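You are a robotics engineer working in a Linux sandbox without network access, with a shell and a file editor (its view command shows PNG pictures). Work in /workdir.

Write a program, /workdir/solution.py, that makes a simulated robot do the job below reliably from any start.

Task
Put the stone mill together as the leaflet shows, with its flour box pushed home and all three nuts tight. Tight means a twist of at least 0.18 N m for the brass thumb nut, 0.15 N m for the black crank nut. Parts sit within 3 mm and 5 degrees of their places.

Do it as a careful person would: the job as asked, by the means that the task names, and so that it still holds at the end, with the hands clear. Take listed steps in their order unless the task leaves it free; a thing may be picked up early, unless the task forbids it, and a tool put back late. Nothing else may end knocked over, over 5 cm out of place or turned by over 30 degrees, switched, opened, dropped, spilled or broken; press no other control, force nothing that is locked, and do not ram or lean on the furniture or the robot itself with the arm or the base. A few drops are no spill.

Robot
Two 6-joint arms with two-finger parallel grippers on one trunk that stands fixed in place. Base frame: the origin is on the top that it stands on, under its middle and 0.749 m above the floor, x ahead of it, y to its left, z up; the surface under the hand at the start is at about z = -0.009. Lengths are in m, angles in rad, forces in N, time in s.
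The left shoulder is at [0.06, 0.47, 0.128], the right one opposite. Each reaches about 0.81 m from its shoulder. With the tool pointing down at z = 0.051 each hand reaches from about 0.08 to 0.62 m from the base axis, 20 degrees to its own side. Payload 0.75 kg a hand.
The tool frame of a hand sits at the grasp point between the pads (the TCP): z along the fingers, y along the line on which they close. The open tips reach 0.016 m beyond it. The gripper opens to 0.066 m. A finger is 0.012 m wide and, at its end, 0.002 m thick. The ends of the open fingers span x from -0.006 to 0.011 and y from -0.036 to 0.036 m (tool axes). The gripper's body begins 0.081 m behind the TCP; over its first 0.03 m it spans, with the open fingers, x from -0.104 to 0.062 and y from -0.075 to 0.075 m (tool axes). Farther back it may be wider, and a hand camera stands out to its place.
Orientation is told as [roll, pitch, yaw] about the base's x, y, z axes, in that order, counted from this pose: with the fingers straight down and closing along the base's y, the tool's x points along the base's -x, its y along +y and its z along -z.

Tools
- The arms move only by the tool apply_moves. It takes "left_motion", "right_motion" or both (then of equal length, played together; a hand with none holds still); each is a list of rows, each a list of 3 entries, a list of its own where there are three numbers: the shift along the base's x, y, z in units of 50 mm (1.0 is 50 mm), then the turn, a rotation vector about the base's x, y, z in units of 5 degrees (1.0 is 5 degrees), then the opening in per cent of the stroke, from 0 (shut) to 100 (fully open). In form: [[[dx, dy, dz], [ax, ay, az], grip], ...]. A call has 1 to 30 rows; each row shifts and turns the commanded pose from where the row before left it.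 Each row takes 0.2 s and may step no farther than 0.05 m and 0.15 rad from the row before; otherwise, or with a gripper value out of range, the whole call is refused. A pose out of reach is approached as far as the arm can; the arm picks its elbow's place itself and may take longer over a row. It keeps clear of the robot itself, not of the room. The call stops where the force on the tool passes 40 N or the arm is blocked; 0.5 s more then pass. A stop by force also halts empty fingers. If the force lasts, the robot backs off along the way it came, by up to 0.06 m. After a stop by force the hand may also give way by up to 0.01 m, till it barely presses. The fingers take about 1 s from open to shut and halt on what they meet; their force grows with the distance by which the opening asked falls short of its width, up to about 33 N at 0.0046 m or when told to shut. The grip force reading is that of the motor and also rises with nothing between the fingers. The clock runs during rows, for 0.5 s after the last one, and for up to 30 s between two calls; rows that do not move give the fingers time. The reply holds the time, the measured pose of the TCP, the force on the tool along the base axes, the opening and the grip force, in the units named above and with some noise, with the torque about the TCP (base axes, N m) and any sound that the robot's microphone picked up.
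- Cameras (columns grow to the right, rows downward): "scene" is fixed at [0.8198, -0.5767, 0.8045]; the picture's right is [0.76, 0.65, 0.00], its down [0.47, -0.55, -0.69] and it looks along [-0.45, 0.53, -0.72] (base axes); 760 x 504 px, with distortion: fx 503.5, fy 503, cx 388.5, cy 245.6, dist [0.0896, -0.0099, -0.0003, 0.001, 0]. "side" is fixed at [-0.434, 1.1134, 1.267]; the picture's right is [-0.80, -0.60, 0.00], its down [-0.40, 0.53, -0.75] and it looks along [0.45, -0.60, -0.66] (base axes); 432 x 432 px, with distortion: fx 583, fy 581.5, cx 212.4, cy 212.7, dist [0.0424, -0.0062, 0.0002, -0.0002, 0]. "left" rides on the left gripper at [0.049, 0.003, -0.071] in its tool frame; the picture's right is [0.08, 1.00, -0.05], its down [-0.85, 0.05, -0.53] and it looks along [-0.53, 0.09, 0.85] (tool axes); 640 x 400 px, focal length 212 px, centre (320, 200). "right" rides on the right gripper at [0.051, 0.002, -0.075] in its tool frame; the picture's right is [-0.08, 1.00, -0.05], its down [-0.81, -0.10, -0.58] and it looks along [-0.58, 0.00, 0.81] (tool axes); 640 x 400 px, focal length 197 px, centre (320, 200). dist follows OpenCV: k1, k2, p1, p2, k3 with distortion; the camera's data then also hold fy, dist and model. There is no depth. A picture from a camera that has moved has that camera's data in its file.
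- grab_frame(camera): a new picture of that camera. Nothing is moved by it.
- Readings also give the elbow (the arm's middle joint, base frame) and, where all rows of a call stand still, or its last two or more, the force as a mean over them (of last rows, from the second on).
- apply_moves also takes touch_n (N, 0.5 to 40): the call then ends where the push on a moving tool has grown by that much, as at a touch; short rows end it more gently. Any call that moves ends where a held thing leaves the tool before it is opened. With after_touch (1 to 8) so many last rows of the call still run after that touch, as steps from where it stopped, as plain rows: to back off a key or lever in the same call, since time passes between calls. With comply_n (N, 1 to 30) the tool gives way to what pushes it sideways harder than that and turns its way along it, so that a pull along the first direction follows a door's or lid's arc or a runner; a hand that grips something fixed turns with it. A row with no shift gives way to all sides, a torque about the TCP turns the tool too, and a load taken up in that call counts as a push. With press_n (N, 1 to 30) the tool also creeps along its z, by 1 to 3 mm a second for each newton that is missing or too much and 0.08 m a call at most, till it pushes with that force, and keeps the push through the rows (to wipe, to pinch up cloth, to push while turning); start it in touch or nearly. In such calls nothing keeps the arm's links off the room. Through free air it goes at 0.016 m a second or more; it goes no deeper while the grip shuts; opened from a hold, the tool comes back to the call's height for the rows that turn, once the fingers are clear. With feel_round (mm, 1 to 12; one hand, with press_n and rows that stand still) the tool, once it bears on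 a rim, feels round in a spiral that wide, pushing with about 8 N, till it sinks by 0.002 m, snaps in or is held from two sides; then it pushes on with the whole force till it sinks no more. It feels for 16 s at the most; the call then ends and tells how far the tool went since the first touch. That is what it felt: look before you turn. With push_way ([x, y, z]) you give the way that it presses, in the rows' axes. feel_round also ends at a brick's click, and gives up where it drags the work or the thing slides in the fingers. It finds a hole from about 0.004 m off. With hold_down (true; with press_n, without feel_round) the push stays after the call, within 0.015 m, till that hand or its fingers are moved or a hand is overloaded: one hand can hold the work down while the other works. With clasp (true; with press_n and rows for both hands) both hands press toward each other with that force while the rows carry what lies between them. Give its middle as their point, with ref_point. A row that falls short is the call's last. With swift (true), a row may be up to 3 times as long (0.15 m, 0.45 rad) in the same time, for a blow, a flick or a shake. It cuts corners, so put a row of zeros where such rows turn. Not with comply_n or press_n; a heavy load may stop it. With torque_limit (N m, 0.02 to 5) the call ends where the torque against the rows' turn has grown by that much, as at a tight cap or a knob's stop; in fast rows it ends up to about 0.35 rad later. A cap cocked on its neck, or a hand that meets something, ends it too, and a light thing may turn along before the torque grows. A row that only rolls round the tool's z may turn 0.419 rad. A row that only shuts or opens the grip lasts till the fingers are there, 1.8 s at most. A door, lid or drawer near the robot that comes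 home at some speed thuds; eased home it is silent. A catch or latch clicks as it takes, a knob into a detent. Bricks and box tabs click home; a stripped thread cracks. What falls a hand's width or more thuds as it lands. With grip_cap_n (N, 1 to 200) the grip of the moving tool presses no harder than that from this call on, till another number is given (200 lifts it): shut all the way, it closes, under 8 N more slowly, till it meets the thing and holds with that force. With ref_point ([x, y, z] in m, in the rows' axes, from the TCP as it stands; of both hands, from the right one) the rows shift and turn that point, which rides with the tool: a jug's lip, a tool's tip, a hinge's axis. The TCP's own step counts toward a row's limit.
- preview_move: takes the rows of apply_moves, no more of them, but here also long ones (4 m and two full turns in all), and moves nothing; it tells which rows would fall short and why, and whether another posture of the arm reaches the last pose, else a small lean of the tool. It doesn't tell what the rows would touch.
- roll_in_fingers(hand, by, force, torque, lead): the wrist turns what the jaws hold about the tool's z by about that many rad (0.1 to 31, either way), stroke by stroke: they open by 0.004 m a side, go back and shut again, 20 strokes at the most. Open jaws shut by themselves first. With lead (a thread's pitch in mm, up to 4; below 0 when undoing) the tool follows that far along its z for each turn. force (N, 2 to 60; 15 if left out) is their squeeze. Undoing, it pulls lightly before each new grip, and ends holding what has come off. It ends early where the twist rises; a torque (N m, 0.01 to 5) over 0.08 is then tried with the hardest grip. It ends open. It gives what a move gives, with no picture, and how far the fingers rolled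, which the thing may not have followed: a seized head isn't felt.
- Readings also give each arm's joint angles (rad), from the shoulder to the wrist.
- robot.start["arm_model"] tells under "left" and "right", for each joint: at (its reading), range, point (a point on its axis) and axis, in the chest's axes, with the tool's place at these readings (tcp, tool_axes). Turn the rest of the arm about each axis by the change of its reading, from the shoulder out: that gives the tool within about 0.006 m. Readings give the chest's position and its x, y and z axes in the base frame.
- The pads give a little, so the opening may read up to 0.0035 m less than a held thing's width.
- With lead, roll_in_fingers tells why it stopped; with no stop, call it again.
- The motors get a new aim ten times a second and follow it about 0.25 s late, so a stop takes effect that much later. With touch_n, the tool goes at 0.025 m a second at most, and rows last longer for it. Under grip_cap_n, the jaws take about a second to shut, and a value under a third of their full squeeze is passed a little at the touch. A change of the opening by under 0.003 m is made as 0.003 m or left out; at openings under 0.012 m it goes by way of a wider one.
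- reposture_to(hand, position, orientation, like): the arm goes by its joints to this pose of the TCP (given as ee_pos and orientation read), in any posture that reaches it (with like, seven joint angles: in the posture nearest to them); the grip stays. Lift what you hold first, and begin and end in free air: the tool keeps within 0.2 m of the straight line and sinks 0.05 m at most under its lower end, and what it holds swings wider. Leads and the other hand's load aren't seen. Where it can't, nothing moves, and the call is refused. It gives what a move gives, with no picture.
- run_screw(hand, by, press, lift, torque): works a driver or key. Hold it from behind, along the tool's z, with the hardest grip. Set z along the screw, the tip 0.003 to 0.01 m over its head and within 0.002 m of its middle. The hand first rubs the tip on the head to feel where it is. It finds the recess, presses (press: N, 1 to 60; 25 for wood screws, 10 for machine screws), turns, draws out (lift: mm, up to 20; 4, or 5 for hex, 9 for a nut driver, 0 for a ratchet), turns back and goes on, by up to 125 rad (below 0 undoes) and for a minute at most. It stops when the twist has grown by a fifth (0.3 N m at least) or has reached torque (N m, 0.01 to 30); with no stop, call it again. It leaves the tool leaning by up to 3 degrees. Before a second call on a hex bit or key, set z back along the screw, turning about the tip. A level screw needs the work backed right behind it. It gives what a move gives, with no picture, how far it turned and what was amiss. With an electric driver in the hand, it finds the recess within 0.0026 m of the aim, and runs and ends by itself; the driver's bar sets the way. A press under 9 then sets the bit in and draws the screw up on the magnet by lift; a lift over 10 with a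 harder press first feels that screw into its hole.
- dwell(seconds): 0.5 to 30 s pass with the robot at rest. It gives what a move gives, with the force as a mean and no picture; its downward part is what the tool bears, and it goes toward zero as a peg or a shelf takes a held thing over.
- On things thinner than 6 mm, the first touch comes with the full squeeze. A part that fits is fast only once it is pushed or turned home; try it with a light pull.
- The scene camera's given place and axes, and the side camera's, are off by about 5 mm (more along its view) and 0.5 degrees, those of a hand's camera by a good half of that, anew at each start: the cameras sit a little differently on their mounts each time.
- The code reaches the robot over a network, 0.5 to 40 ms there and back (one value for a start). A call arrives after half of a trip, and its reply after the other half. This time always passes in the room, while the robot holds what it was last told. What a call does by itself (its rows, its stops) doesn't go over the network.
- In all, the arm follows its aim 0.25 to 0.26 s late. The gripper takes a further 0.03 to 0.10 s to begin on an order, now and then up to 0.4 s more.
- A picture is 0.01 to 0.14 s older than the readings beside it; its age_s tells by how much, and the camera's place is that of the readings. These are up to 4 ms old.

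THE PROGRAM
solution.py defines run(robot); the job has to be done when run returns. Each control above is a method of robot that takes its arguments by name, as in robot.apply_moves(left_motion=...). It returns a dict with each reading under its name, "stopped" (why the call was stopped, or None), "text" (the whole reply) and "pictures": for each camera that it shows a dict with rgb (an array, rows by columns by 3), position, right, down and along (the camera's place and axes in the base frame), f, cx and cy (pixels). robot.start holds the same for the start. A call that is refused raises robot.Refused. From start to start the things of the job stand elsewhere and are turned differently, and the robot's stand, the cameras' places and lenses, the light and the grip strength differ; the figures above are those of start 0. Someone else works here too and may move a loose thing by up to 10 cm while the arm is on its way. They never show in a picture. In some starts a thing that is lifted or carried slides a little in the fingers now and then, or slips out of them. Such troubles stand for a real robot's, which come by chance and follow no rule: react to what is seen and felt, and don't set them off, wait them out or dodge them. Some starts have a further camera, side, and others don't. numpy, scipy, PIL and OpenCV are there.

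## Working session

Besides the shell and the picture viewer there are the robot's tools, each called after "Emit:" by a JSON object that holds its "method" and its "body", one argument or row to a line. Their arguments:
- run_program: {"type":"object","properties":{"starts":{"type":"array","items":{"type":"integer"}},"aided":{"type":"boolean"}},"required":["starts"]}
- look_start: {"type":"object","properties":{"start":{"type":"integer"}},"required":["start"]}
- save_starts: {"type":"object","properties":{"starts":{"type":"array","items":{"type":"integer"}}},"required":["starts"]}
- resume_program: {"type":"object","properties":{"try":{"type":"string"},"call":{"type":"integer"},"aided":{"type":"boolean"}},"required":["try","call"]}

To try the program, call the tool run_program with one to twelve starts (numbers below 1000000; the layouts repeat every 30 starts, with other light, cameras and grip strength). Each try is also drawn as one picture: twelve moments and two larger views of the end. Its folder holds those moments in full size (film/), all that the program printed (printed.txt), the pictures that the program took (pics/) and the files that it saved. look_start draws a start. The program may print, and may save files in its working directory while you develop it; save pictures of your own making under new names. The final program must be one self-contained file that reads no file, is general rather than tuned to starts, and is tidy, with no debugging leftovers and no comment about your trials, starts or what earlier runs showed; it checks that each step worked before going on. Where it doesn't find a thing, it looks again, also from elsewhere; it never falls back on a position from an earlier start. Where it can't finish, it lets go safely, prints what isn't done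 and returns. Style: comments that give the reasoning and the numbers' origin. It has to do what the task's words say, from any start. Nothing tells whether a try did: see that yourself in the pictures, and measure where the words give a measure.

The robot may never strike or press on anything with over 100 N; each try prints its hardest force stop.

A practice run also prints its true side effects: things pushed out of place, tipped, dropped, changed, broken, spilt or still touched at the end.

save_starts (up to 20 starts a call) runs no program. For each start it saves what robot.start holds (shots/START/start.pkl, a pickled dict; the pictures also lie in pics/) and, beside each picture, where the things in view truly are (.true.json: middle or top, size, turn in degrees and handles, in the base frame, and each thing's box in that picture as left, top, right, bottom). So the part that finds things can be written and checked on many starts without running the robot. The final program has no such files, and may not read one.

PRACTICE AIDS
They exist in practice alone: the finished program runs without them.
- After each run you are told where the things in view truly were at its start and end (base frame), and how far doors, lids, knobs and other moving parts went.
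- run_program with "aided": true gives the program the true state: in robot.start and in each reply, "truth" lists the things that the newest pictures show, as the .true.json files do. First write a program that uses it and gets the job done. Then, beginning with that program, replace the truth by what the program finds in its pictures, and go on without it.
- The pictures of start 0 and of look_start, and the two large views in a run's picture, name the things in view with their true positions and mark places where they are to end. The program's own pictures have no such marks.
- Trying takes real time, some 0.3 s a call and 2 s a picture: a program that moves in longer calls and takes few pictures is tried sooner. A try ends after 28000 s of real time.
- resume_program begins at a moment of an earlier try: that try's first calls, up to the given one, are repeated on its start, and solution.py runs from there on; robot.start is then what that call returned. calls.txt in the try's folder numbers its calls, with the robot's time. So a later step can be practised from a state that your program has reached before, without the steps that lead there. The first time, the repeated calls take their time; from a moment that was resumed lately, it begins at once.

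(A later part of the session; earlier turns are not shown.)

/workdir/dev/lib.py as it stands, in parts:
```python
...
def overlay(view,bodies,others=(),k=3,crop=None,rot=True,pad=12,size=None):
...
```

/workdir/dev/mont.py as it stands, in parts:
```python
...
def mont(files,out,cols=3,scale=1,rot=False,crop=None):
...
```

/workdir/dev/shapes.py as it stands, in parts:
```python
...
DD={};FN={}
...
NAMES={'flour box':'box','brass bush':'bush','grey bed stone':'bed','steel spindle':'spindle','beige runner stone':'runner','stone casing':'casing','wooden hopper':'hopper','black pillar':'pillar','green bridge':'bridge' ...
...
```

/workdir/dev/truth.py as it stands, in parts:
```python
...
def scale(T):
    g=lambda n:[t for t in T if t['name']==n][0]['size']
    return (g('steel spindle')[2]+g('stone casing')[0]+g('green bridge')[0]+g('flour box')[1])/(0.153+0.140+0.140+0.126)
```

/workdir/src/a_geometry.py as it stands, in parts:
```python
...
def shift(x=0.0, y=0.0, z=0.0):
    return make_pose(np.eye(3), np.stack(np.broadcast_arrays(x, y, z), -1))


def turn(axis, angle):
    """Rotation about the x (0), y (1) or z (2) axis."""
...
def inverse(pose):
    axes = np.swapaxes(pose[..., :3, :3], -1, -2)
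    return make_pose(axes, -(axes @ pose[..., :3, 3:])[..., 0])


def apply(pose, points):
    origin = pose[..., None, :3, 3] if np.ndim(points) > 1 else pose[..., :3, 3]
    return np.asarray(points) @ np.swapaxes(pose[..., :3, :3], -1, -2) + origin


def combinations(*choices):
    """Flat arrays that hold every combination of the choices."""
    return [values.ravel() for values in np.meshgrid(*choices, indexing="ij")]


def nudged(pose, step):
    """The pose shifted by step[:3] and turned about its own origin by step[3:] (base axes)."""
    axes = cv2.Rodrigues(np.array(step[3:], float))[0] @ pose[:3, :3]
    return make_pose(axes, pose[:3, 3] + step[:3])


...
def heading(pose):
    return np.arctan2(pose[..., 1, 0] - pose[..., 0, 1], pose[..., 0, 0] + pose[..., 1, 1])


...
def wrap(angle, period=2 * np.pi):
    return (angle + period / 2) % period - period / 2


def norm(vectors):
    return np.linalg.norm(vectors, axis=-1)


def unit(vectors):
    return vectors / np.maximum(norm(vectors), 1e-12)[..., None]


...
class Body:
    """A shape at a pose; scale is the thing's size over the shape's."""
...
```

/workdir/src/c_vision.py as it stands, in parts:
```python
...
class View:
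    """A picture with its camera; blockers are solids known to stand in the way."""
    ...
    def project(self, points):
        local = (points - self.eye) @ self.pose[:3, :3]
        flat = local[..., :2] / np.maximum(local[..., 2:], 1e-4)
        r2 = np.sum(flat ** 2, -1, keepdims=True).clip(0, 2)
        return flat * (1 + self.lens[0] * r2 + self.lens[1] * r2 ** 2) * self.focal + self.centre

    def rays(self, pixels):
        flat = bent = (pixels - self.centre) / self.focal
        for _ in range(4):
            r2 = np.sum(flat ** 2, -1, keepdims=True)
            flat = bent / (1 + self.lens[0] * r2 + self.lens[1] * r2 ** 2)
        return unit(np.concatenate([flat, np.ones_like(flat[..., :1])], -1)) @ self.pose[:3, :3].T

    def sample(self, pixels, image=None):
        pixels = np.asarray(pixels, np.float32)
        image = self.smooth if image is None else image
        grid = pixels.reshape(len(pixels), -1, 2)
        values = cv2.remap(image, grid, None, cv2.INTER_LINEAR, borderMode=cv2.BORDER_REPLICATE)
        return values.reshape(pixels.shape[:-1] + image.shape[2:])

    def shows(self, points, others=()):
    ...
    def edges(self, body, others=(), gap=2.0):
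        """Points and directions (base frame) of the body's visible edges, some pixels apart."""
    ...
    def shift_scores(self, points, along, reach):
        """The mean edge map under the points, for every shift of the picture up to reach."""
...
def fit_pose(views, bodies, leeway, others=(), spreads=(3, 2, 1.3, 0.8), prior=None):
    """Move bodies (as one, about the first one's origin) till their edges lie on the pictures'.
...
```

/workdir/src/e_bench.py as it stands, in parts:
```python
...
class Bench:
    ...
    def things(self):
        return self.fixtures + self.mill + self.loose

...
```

View /workdir/view/a.png

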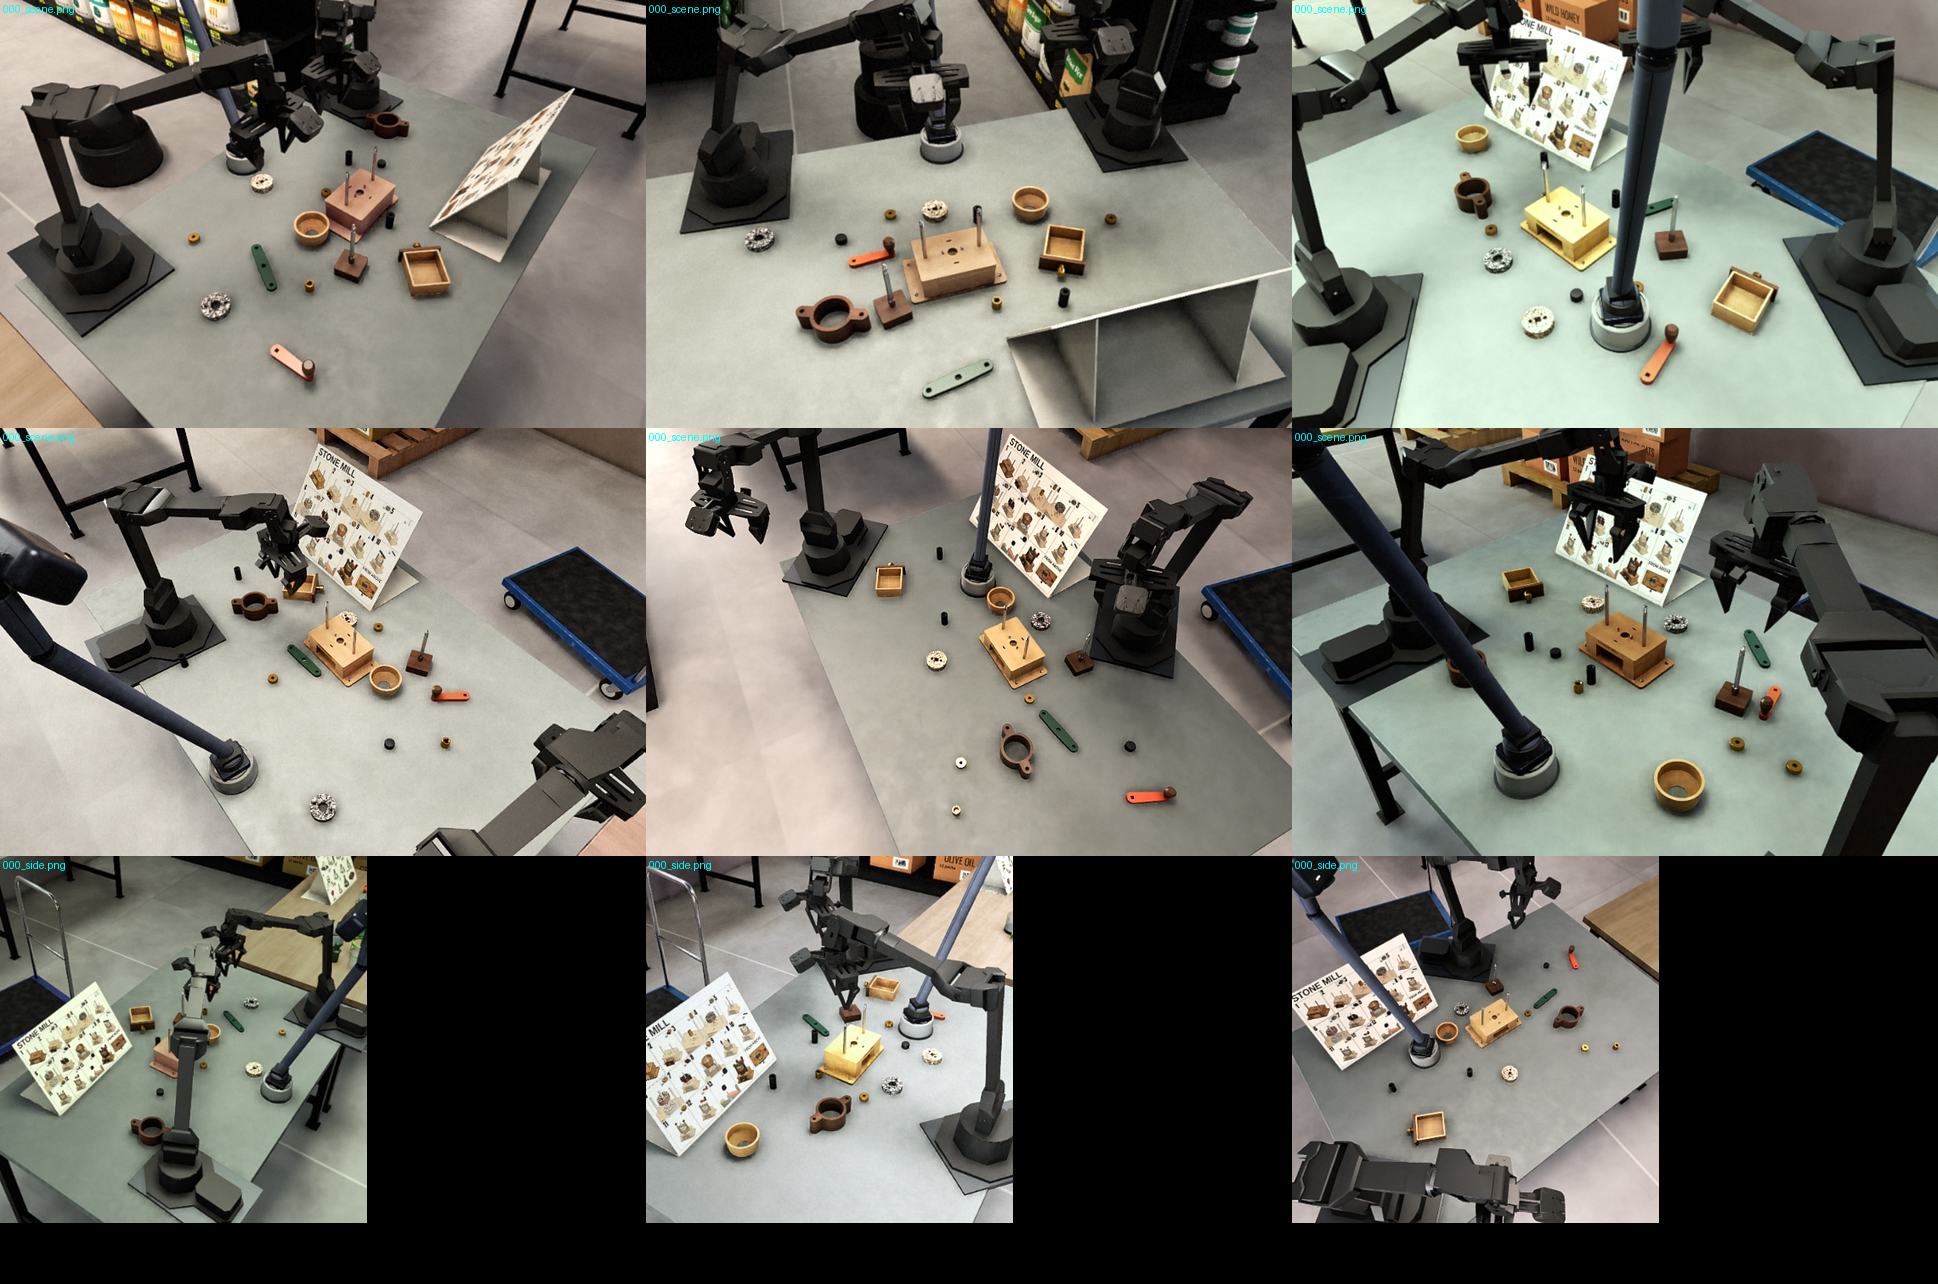

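```bash
cd /workdir && cat >> src/c_vision.py <<'EOF'


def search(views, body, poses, reach, slop=0.0, others=()):
    """Slide the body from each pose over the table by up to reach. Gives (score, pose) for the
    best place of each, best first. Each picture may be off by slop, in m at the body."""
    steps = np.linspace(-reach, reach, 2 * int(reach / 0.001) + 1)
    moves = np.transpose(combinations(steps, steps, [0]))
    results = []
    for pose in poses:
        total, weights = np.zeros(len(moves)), 2.0  # a few points alone must not win
        for view in views:
            points, along = view.edges(body.at(pose), others, gap=3.5)
            if len(points) > 5:
                middle = points.mean(0)
                pixels = np.round(view.project(middle + moves) - view.project(middle)).astype(int)
                play = int(slop * view.focal[0] / norm(middle - view.eye))
                span = min(np.abs(pixels).max() + play, 90)
                scores = ndimage.maximum_filter(view.shift_scores(points, along, span), 2 * play + 1)
                column, row = (pixels + span).clip(0, 2 * span).T
                total += np.sqrt(len(points)) * scores[row, column]
                weights += np.sqrt(len(points))
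        results.append((total.max() / weights, shift(*moves[total.argmax()]) @ pose))
    return sorted(results, key=lambda result: -result[0])


def sight_search(view, body, reach):
    """The body's pose that suits a picture whose camera may be turned by some degrees."""
    def swung(pose, step):
        return nudged(shift(*view.eye), step) @ shift(*-view.eye) @ pose

    best, sight = (0.0, body.pose), body.middle - view.eye
    for roll, zoom in itertools.product(np.arange(-6, 7, 2) * DEG, (-0.06, -0.02, 0.02, 0.06)):
        pose = swung(body.pose, np.r_[zoom * sight, roll * unit(sight)])
        for span in (reach, 8):
            points, along = view.edges(body.at(pose), gap=5)
            if len(points) < 20:
                break
            _, score, _, peak = cv2.minMaxLoc(view.shift_scores(points, along, span))
            seen = view.rays(view.project(points.mean(0)) + peak - span)
            pose = swung(pose, np.r_[0, 0, 0, np.cross(unit(points.mean(0) - view.eye), seen)])
        else:
            best = max(best, (score, pose), key=lambda result: result[0])
    return best[1]
EOF
cat > /tmp/t.py <<'EOF'
import sys;sys.path.insert(0,'dev')
from shapes import *
BASE=FN['base'](DD['base'])
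CELL=0.005
xs,ys=np.arange(-0.5,0.8,CELL),np.arange(-0.8,0.8,CELL)
G=np.stack(np.meshgrid(xs,ys,[0.055],indexing='ij'),-1)[:,:,0]
ims=[];M={}
for s in range(30):
    t=time.time()
    st=pickle.load(open(f'shots/{s}/start.pkl','rb'));V=[View(st['pictures'][c]) for c in('scene',)]
    best=[]
    for v in V:
        c=v.sample(v.project(G));ok=v.shows(G.reshape(-1,3)).reshape(G.shape[:2])
        w=(c[...,0]-c[...,2])/(c.sum(2)+30);w=w-np.median(w[ok&(abs(G[...,0]-.25)<.25)&(abs(G[...,1])<.4)])
        sc=cv2.GaussianBlur(((w>0.035)&ok).astype(np.float32),(0,0),7)-cv2.GaussianBlur(((w>0.035)&ok).astype(np.float32),(0,0),25)
        pk=np.argwhere((sc==ndimage.maximum_filter(sc,15))&(sc>0.2));pk=sorted(pk,key=lambda p:-sc[tuple(p)])[:5]
        for k,p in enumerate(pk):
            b=Body('base',BASE,shift(*G[tuple(p)][:2],-0.004))
            r=search(V,b,b.pose@turn(2,np.arange(36)*10*DEG),0.04,0.005)
            for sco,P in r[:2]:
                f=max(((fit_pose([v],[Body('b',BASE,P,z)],[.02,.02,.003,0,0,.2]),z) for z in(.94,.99,1.04)),key=lambda f:f[0].support);best.append((f[0].support,sco,k,f[0].pose,f[1]))
    best.sort(key=lambda b:-b[0]);b=best[0];M[s]=b[3]
    print(s,b[3][:3,3]*1000,round(heading(b[3])/DEG),[(round(float(b[0]),2),round(float(b[1]),2),b[2]) for b in best[:4]],round(time.time()-t),st['left_ee_pos'],st['right_ee_pos'])
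    ims.append(overlay(V[0],[Body('b',BASE,b[3],b[4])],crop='auto',size=240))
mont(ims,'view/a.png',8);pickle.dump(M,open('dev/mills.pkl','wb'))
EOF
python /tmp/t.py
```

```text
0 [373.7   58.88  -9.3 ] -177 [(0.63, 0.65, 1), (0.63, 0.66, 1), (0.34, 0.37, 3), (0.29, 0.31, 2)] 2 [0.2832, 0.063, 0.2831] [0.3178, -0.1585, 0.2839]
1 [362.87 -56.73  -6.31] 178 [(0.7, 0.68, 0), (0.68, 0.68, 0), (0.32, 0.44, 2), (0.31, 0.42, 2)] 2 [0.3003, 0.4698, 0.3256] [0.2939, -0.2985, 0.3462]
2 [ 335.16 -118.73  -13.25] -178 [(0.7, 0.58, 0), (0.68, 0.59, 0), (0.28, 0.29, 1), (0.27, 0.29, 1)] 2 [0.3968, 0.4708, 0.281] [0.3459, -0.3619, 0.2847]
3 [403.31 -40.85   0.33] 5 [(0.69, 0.52, 0), (0.68, 0.52, 0), (0.37, 0.43, 2), (0.35, 0.42, 2)] 2 [0.2825, 0.2142, 0.3285] [0.2841, -0.06, 0.2802]
4 [333.24 114.95   4.62] 3 [(0.62, 0.61, 2), (0.62, 0.58, 2), (0.34, 0.3, 0), (0.34, 0.29, 0)] 2 [0.2856, 0.2108, 0.3281] [0.2868, -0.0463, 0.2965]
5 [391.05  69.52 -11.05] -173 [(0.65, 0.61, 0), (0.6, 0.6, 0), (0.34, 0.4, 1), (0.31, 0.4, 1)] 2 [0.3141, 0.1647, 0.2812] [0.2755, -0.0921, 0.3036]
6 [404.72  88.05   1.78] -179 [(0.65, 0.67, 1), (0.65, 0.68, 1), (0.41, 0.43, 3), (0.4, 0.46, 2)] 2 [0.2821, 0.2155, 0.2865] [0.2783, -0.0817, 0.2855]
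7 [335.69  26.63  -5.91] 3 [(0.75, 0.55, 1), (0.75, 0.54, 1), (0.34, 0.38, 0), (0.28, 0.37, 0)] 2 [0.2855, 0.0494, 0.276] [0.3062, -0.1782, 0.2771]
8 [352.89  12.52  -2.79] -176 [(0.54, 0.45, 1), (0.52, 0.46, 1), (0.36, 0.37, 4), (0.35, 0.37, 4)] 2 [0.2905, 0.0311, 0.2654] [0.336, -0.2949, 0.2797]
9 [346.82 147.18  -3.88] 1 [(0.7, 0.56, 1), (0.69, 0.55, 1), (0.23, 0.25, 2), (0.22, 0.22, 4)] 2 [0.274, 0.0959, 0.2837] [0.3184, -0.1559, 0.2848]
10 [407.27  61.16 -17.23] -175 [(0.62, 0.41, 0), (0.62, 0.41, 0), (0.27, 0.27, 4), (0.25, 0.27, 2)] 2 [0.2695, 0.2307, 0.3146] [0.2865, -0.0478, 0.2753]
11 [396.79  76.54   0.72] 4 [(0.68, 0.63, 0), (0.67, 0.61, 0), (0.34, 0.4, 3), (0.32, 0.4, 3)] 2 [0.2666, 0.1159, 0.2893] [0.2639, -0.1212, 0.2895]
12 [324.97 149.25 -10.85] -177 [(0.65, 0.69, 0), (0.65, 0.71, 0), (0.36, 0.43, 1), (0.34, 0.42, 1)] 2 [0.336, 0.3351, 0.2869] [0.3004, -0.4698, 0.3257]
13 [380.78 113.4   -7.16] 2 [(0.67, 0.67, 1), (0.66, 0.66, 1), (0.36, 0.37, 0), (0.33, 0.36, 0)] 2 [0.2777, 0.0853, 0.2868] [0.3151, -0.1625, 0.2877]
14 [406.92  21.96   1.26] 0 [(0.69, 0.62, 0), (0.69, 0.61, 0), (0.31, 0.38, 3), (0.28, 0.37, 3)] 2 [0.325, 0.1423, 0.2851] [0.2728, -0.0988, 0.2855]
15 [344.56 -88.46 -17.7 ] -174 [(0.65, 0.62, 0), (0.65, 0.64, 0), (0.27, 0.31, 1), (0.26, 0.31, 1)] 2 [0.2751, 0.0931, 0.2837] [0.258, -0.1333, 0.3095]
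16 [400.97  77.17 -14.16] 179 [(0.62, 0.71, 0), (0.62, 0.71, 0), (0.36, 0.33, 3), (0.35, 0.42, 1)] 2 [0.3193, 0.1554, 0.279] [0.274, -0.0955, 0.2785]
17 [248.57  74.01 -13.09] 130 [(0.67, 0.6, 0), (0.66, 0.6, 0), (0.23, 0.23, 2), (0.22, 0.24, 2)] 2 [0.3161, 0.1614, 0.2824] [0.2694, -0.1075, 0.307]
18 [391.25 125.07  -6.09] -177 [(0.68, 0.65, 0), (0.66, 0.65, 0), (0.39, 0.41, 3), (0.38, 0.4, 3)] 2 [0.2865, 0.2087, 0.2836] [0.3965, -0.4697, 0.279]
19 [403.11  22.01  -1.06] 176 [(0.59, 0.58, 0), (0.58, 0.58, 0), (0.29, 0.29, 1), (0.28, 0.3, 1)] 2 [0.3965, 0.4709, 0.2837] [0.3248, -0.2636, 0.2893]
20 [233.21 178.88  -2.37] -45 [(0.69, 0.6, 0), (0.68, 0.6, 0), (0.39, 0.39, 3), (0.39, 0.43, 4)] 2 [0.253, 0.3642, 0.3242] [0.3007, -0.4703, 0.3254]
21 [376.22  14.34  -4.06] -1 [(0.34, 0.44, 1), (0.34, 0.42, 1), (0.32, 0.38, 0), (0.29, 0.35, 0)] 2 [0.3024, 0.1852, 0.2866] [0.2745, -0.0953, 0.311]
22 [345.2  -40.1    1.16] -180 [(0.59, 0.67, 3), (0.58, 0.69, 3), (0.38, 0.42, 1), (0.36, 0.41, 1)] 2 [0.2732, 0.0996, 0.2859] [0.3192, -0.1546, 0.2852]
23 [335.82  54.95 -11.35] -178 [(0.63, 0.63, 0), (0.63, 0.64, 0), (0.38, 0.48, 3), (0.37, 0.48, 3)] 2 [0.3259, 0.1408, 0.2817] [0.2769, -0.086, 0.2811]
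24 [ 390.47 -109.62    0.88] 7 [(0.66, 0.56, 0), (0.63, 0.56, 0), (0.35, 0.46, 3), (0.34, 0.46, 3)] 2 [0.2875, 0.0429, 0.2791] [0.3511, -0.3207, 0.2806]
25 [321.78  81.42   0.09] -179 [(0.78, 0.57, 0), (0.75, 0.56, 0), (0.27, 0.3, 2), (0.26, 0.3, 2)] 2 [0.2754, 0.0932, 0.2851] [0.2931, -0.1994, 0.2857]
26 [412.63 114.51 -17.02] 1 [(0.7, 0.68, 1), (0.68, 0.65, 1), (0.35, 0.39, 0), (0.35, 0.38, 0)] 2 [0.2713, 0.104, 0.2882] [0.2678, -0.1122, 0.2875]
27 [389.12  86.54  -5.65] -3 [(0.37, 0.49, 1), (0.37, 0.47, 1), (0.33, 0.37, 4), (0.32, 0.36, 4)] 2 [0.3146, 0.1642, 0.2888] [0.2773, -0.0849, 0.2886]
28 [432.03  70.9   -3.49] -6 [(0.62, 0.47, 1), (0.54, 0.47, 1), (0.28, 0.29, 0), (0.27, 0.32, 3)] 2 [0.3146, 0.1637, 0.275] [0.3215, -0.1489, 0.2753]
29 [310.93 153.26 -13.08] -175 [(0.66, 0.57, 0), (0.66, 0.58, 0), (0.35, 0.34, 2), (0.34, 0.33, 2)] 2 [0.2715, 0.2273, 0.3326] [0.2879, -0.0421, 0.2849]
```

View /workdir/view/a.png

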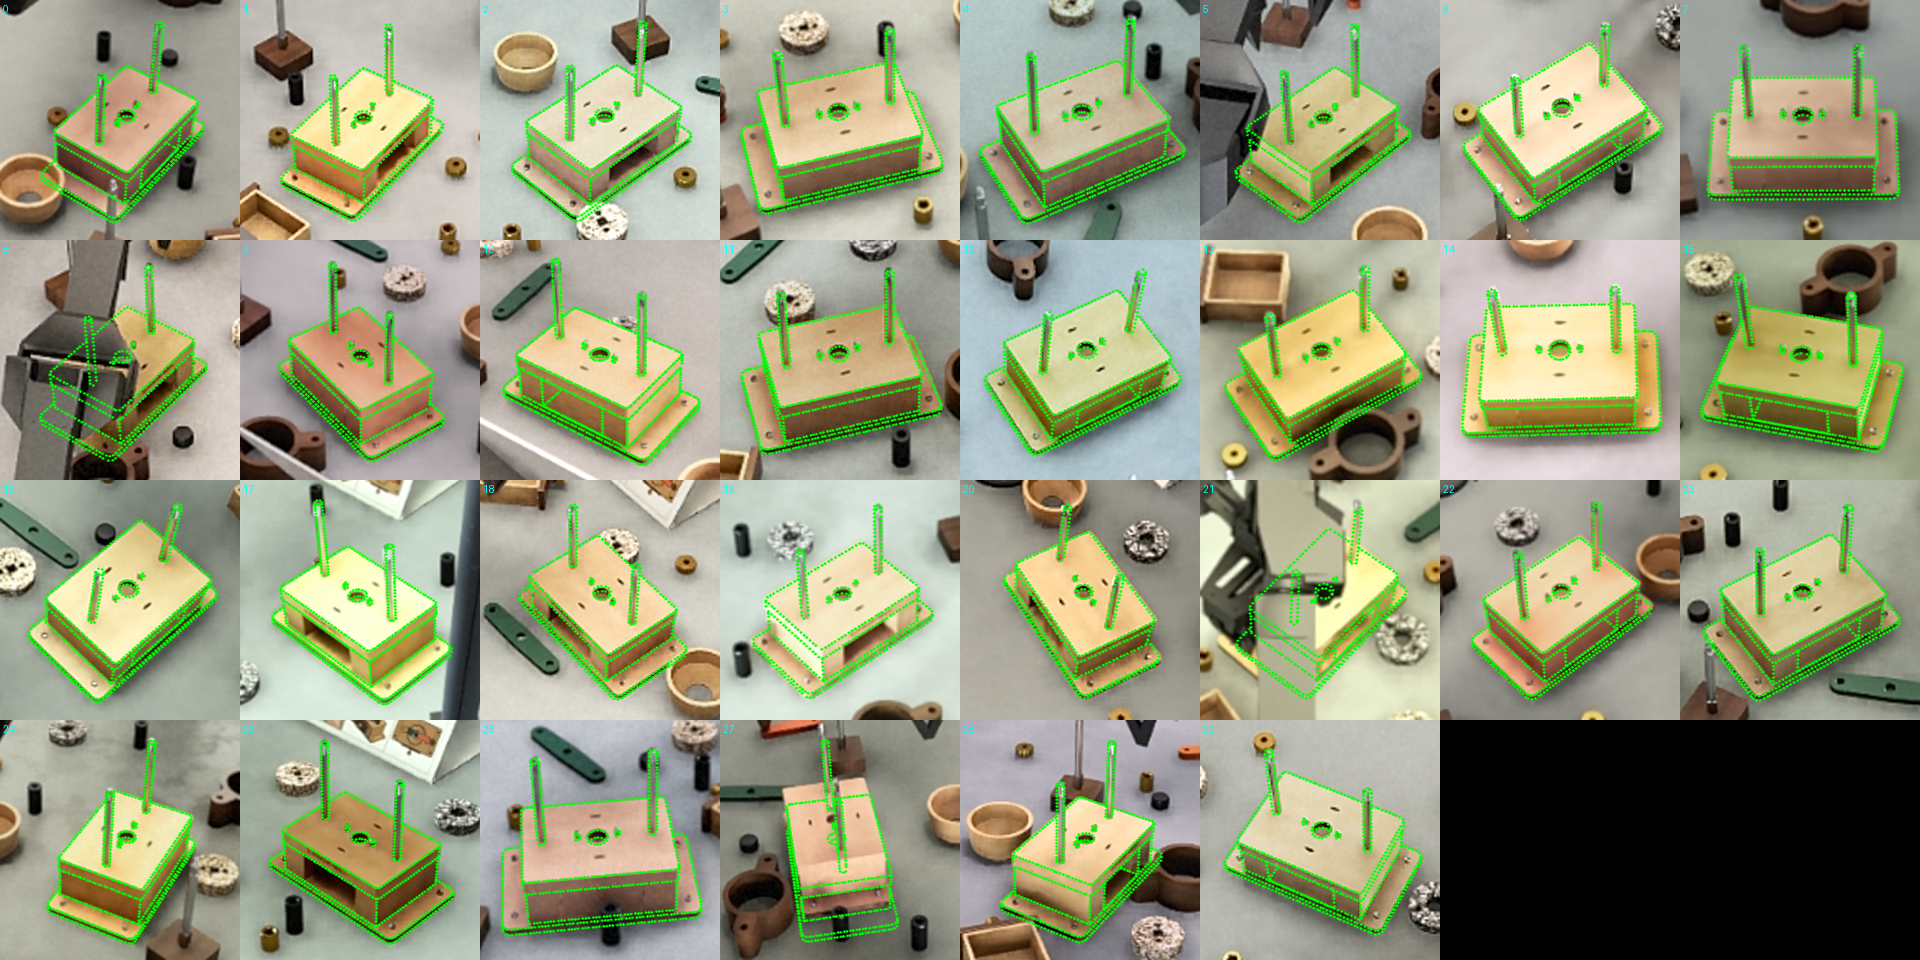

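```bash
cd /workdir && cat > /tmp/t.py <<'EOF'
import sys;sys.path.insert(0,'dev')
from shapes import *
M=pickle.load(open('dev/mills.pkl','rb'))
for s in range(30):
    T=truth.things(s);P=M[s];want={17:-50,20:135}.get(s,0)*DEG
    if abs(wrap(heading(P)-want))>1.6:P=P@turn(2,np.pi)
    P=shift(P[0,3],P[1,3],T[0]['foot_top_z'][0])@turn(2,heading(P));M[s]=P
    l=[t for t in T if t['name']=='leaflet'];st=pickle.load(open(f'shots/{s}/start.pkl','rb'))
    way=[]
    for t in T:
        p=apply(inverse(P),t['centre']);r=max(t['size'][:2])/2
        if -0.185-r<p[0]<0 and abs(p[1])<0.05+r: way.append(NAMES[t['name']])
    print(s,'%.3f'%(truth.scale(T)*1.031),[(apply(inverse(P),t['centre'])[:2],round(t['yaw']-heading(P)/DEG),t['size']) for t in l],way,np.array(st['pictures']['scene']['position']))
pickle.dump(M,open('dev/mills.pkl','wb'))
EOF
python /tmp/t.py
```

```text
0 1.031 [] ['thumb'] [ 0.82 -0.58  0.8 ]
1 0.981 [] ['bush', 'thumb'] [-0.29  0.88  1.1 ]
2 0.968 [(array([0.29, 0.3 ]), -92, [0.402, 0.184, 0.254])] ['thumb'] [-0.29  0.5   0.85]
3 0.950 [(array([0.26, 0.27]), -91, [0.426, 0.195, 0.269])] ['runner'] [ 1.05 -0.12  0.82]
4 1.053 [] [] [ 1.   -0.21  0.81]
5 0.965 [(array([0.28, 0.28]), -90, [0.438, 0.201, 0.276])] ['hopper'] [-0.3   0.59  0.86]
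6 1.048 [(array([0.2 , 0.34]), -93, [0.414, 0.19, 0.261])] [] [ 1.05 -0.33  1.27]
7 0.937 [(array([0.27, 0.27]), -91, [0.44, 0.202, 0.278])] ['casing'] [1.22 0.1  1.1 ]
8 0.950 [(array([0.26, 0.25]), -80, [0.398, 0.183, 0.252])] ['cap'] [-0.44  0.8   1.11]
9 0.937 [] ['hopper'] [0.94 0.99 0.99]
10 0.926 [(array([0.24, 0.21]), -90, [0.414, 0.19, 0.261])] ['bed'] [0.98 0.58 0.68]
11 1.038 [] ['runner'] [ 1.27 -0.06  1.04]
12 1.007 [(array([0.29, 0.26]), -91, [0.453, 0.208, 0.286])] ['casing'] [ 0.87 -0.25  1.04]
13 0.974 [] ['box'] [ 0.92 -0.16  0.93]
14 1.048 [] ['hopper'] [0.96 0.08 0.98]
15 1.011 [(array([0.28, 0.3 ]), -96, [0.388, 0.178, 0.245])] ['casing'] [0.95 0.21 0.85]
16 0.954 [] ['runner', 'bridge', 'cap'] [ 0.68 -0.37  0.98]
17 0.965 [(array([0.26, 0.32]), -88, [0.402, 0.184, 0.254])] ['bed'] [-0.53  0.08  0.74]
18 0.979 [] ['bridge', 'thumb'] [-0.08 -0.49  1.03]
19 0.981 [(array([0.27, 0.33]), -93, [0.432, 0.198, 0.273])] ['casing'] [-0.27  0.63  0.97]
20 0.950 [] [] [0.92 0.24 1.07]
21 1.018 [(array([0.31, 0.28]), -96, [0.416, 0.191, 0.263])] ['bed', 'runner'] [-0.1   0.7   1.32]
22 1.038 [(array([0.28, 0.32]), -96, [0.409, 0.188, 0.258])] ['bed'] [ 0.89 -0.48  0.86]
23 0.965 [(array([0.24, 0.34]), -80, [0.405, 0.186, 0.256])] ['casing', 'pillar'] [ 1.08 -0.44  1.13]
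24 0.965 [(array([0.28, 0.22]), -90, [0.393, 0.18, 0.248])] ['hopper', 'bridge'] [ 0.74 -0.74  0.67]
25 0.944 [] ['bush', 'pillar'] [-0.3  -0.52  0.73]
26 1.031 [] ['bridge'] [1.16 0.1  0.74]
27 1.024 [] ['hopper'] [0.49 0.85 0.76]
28 0.926 [] ['runner', 'casing'] [0.05 0.93 0.7 ]
29 0.957 [] [] [0.82 0.52 0.95]
```

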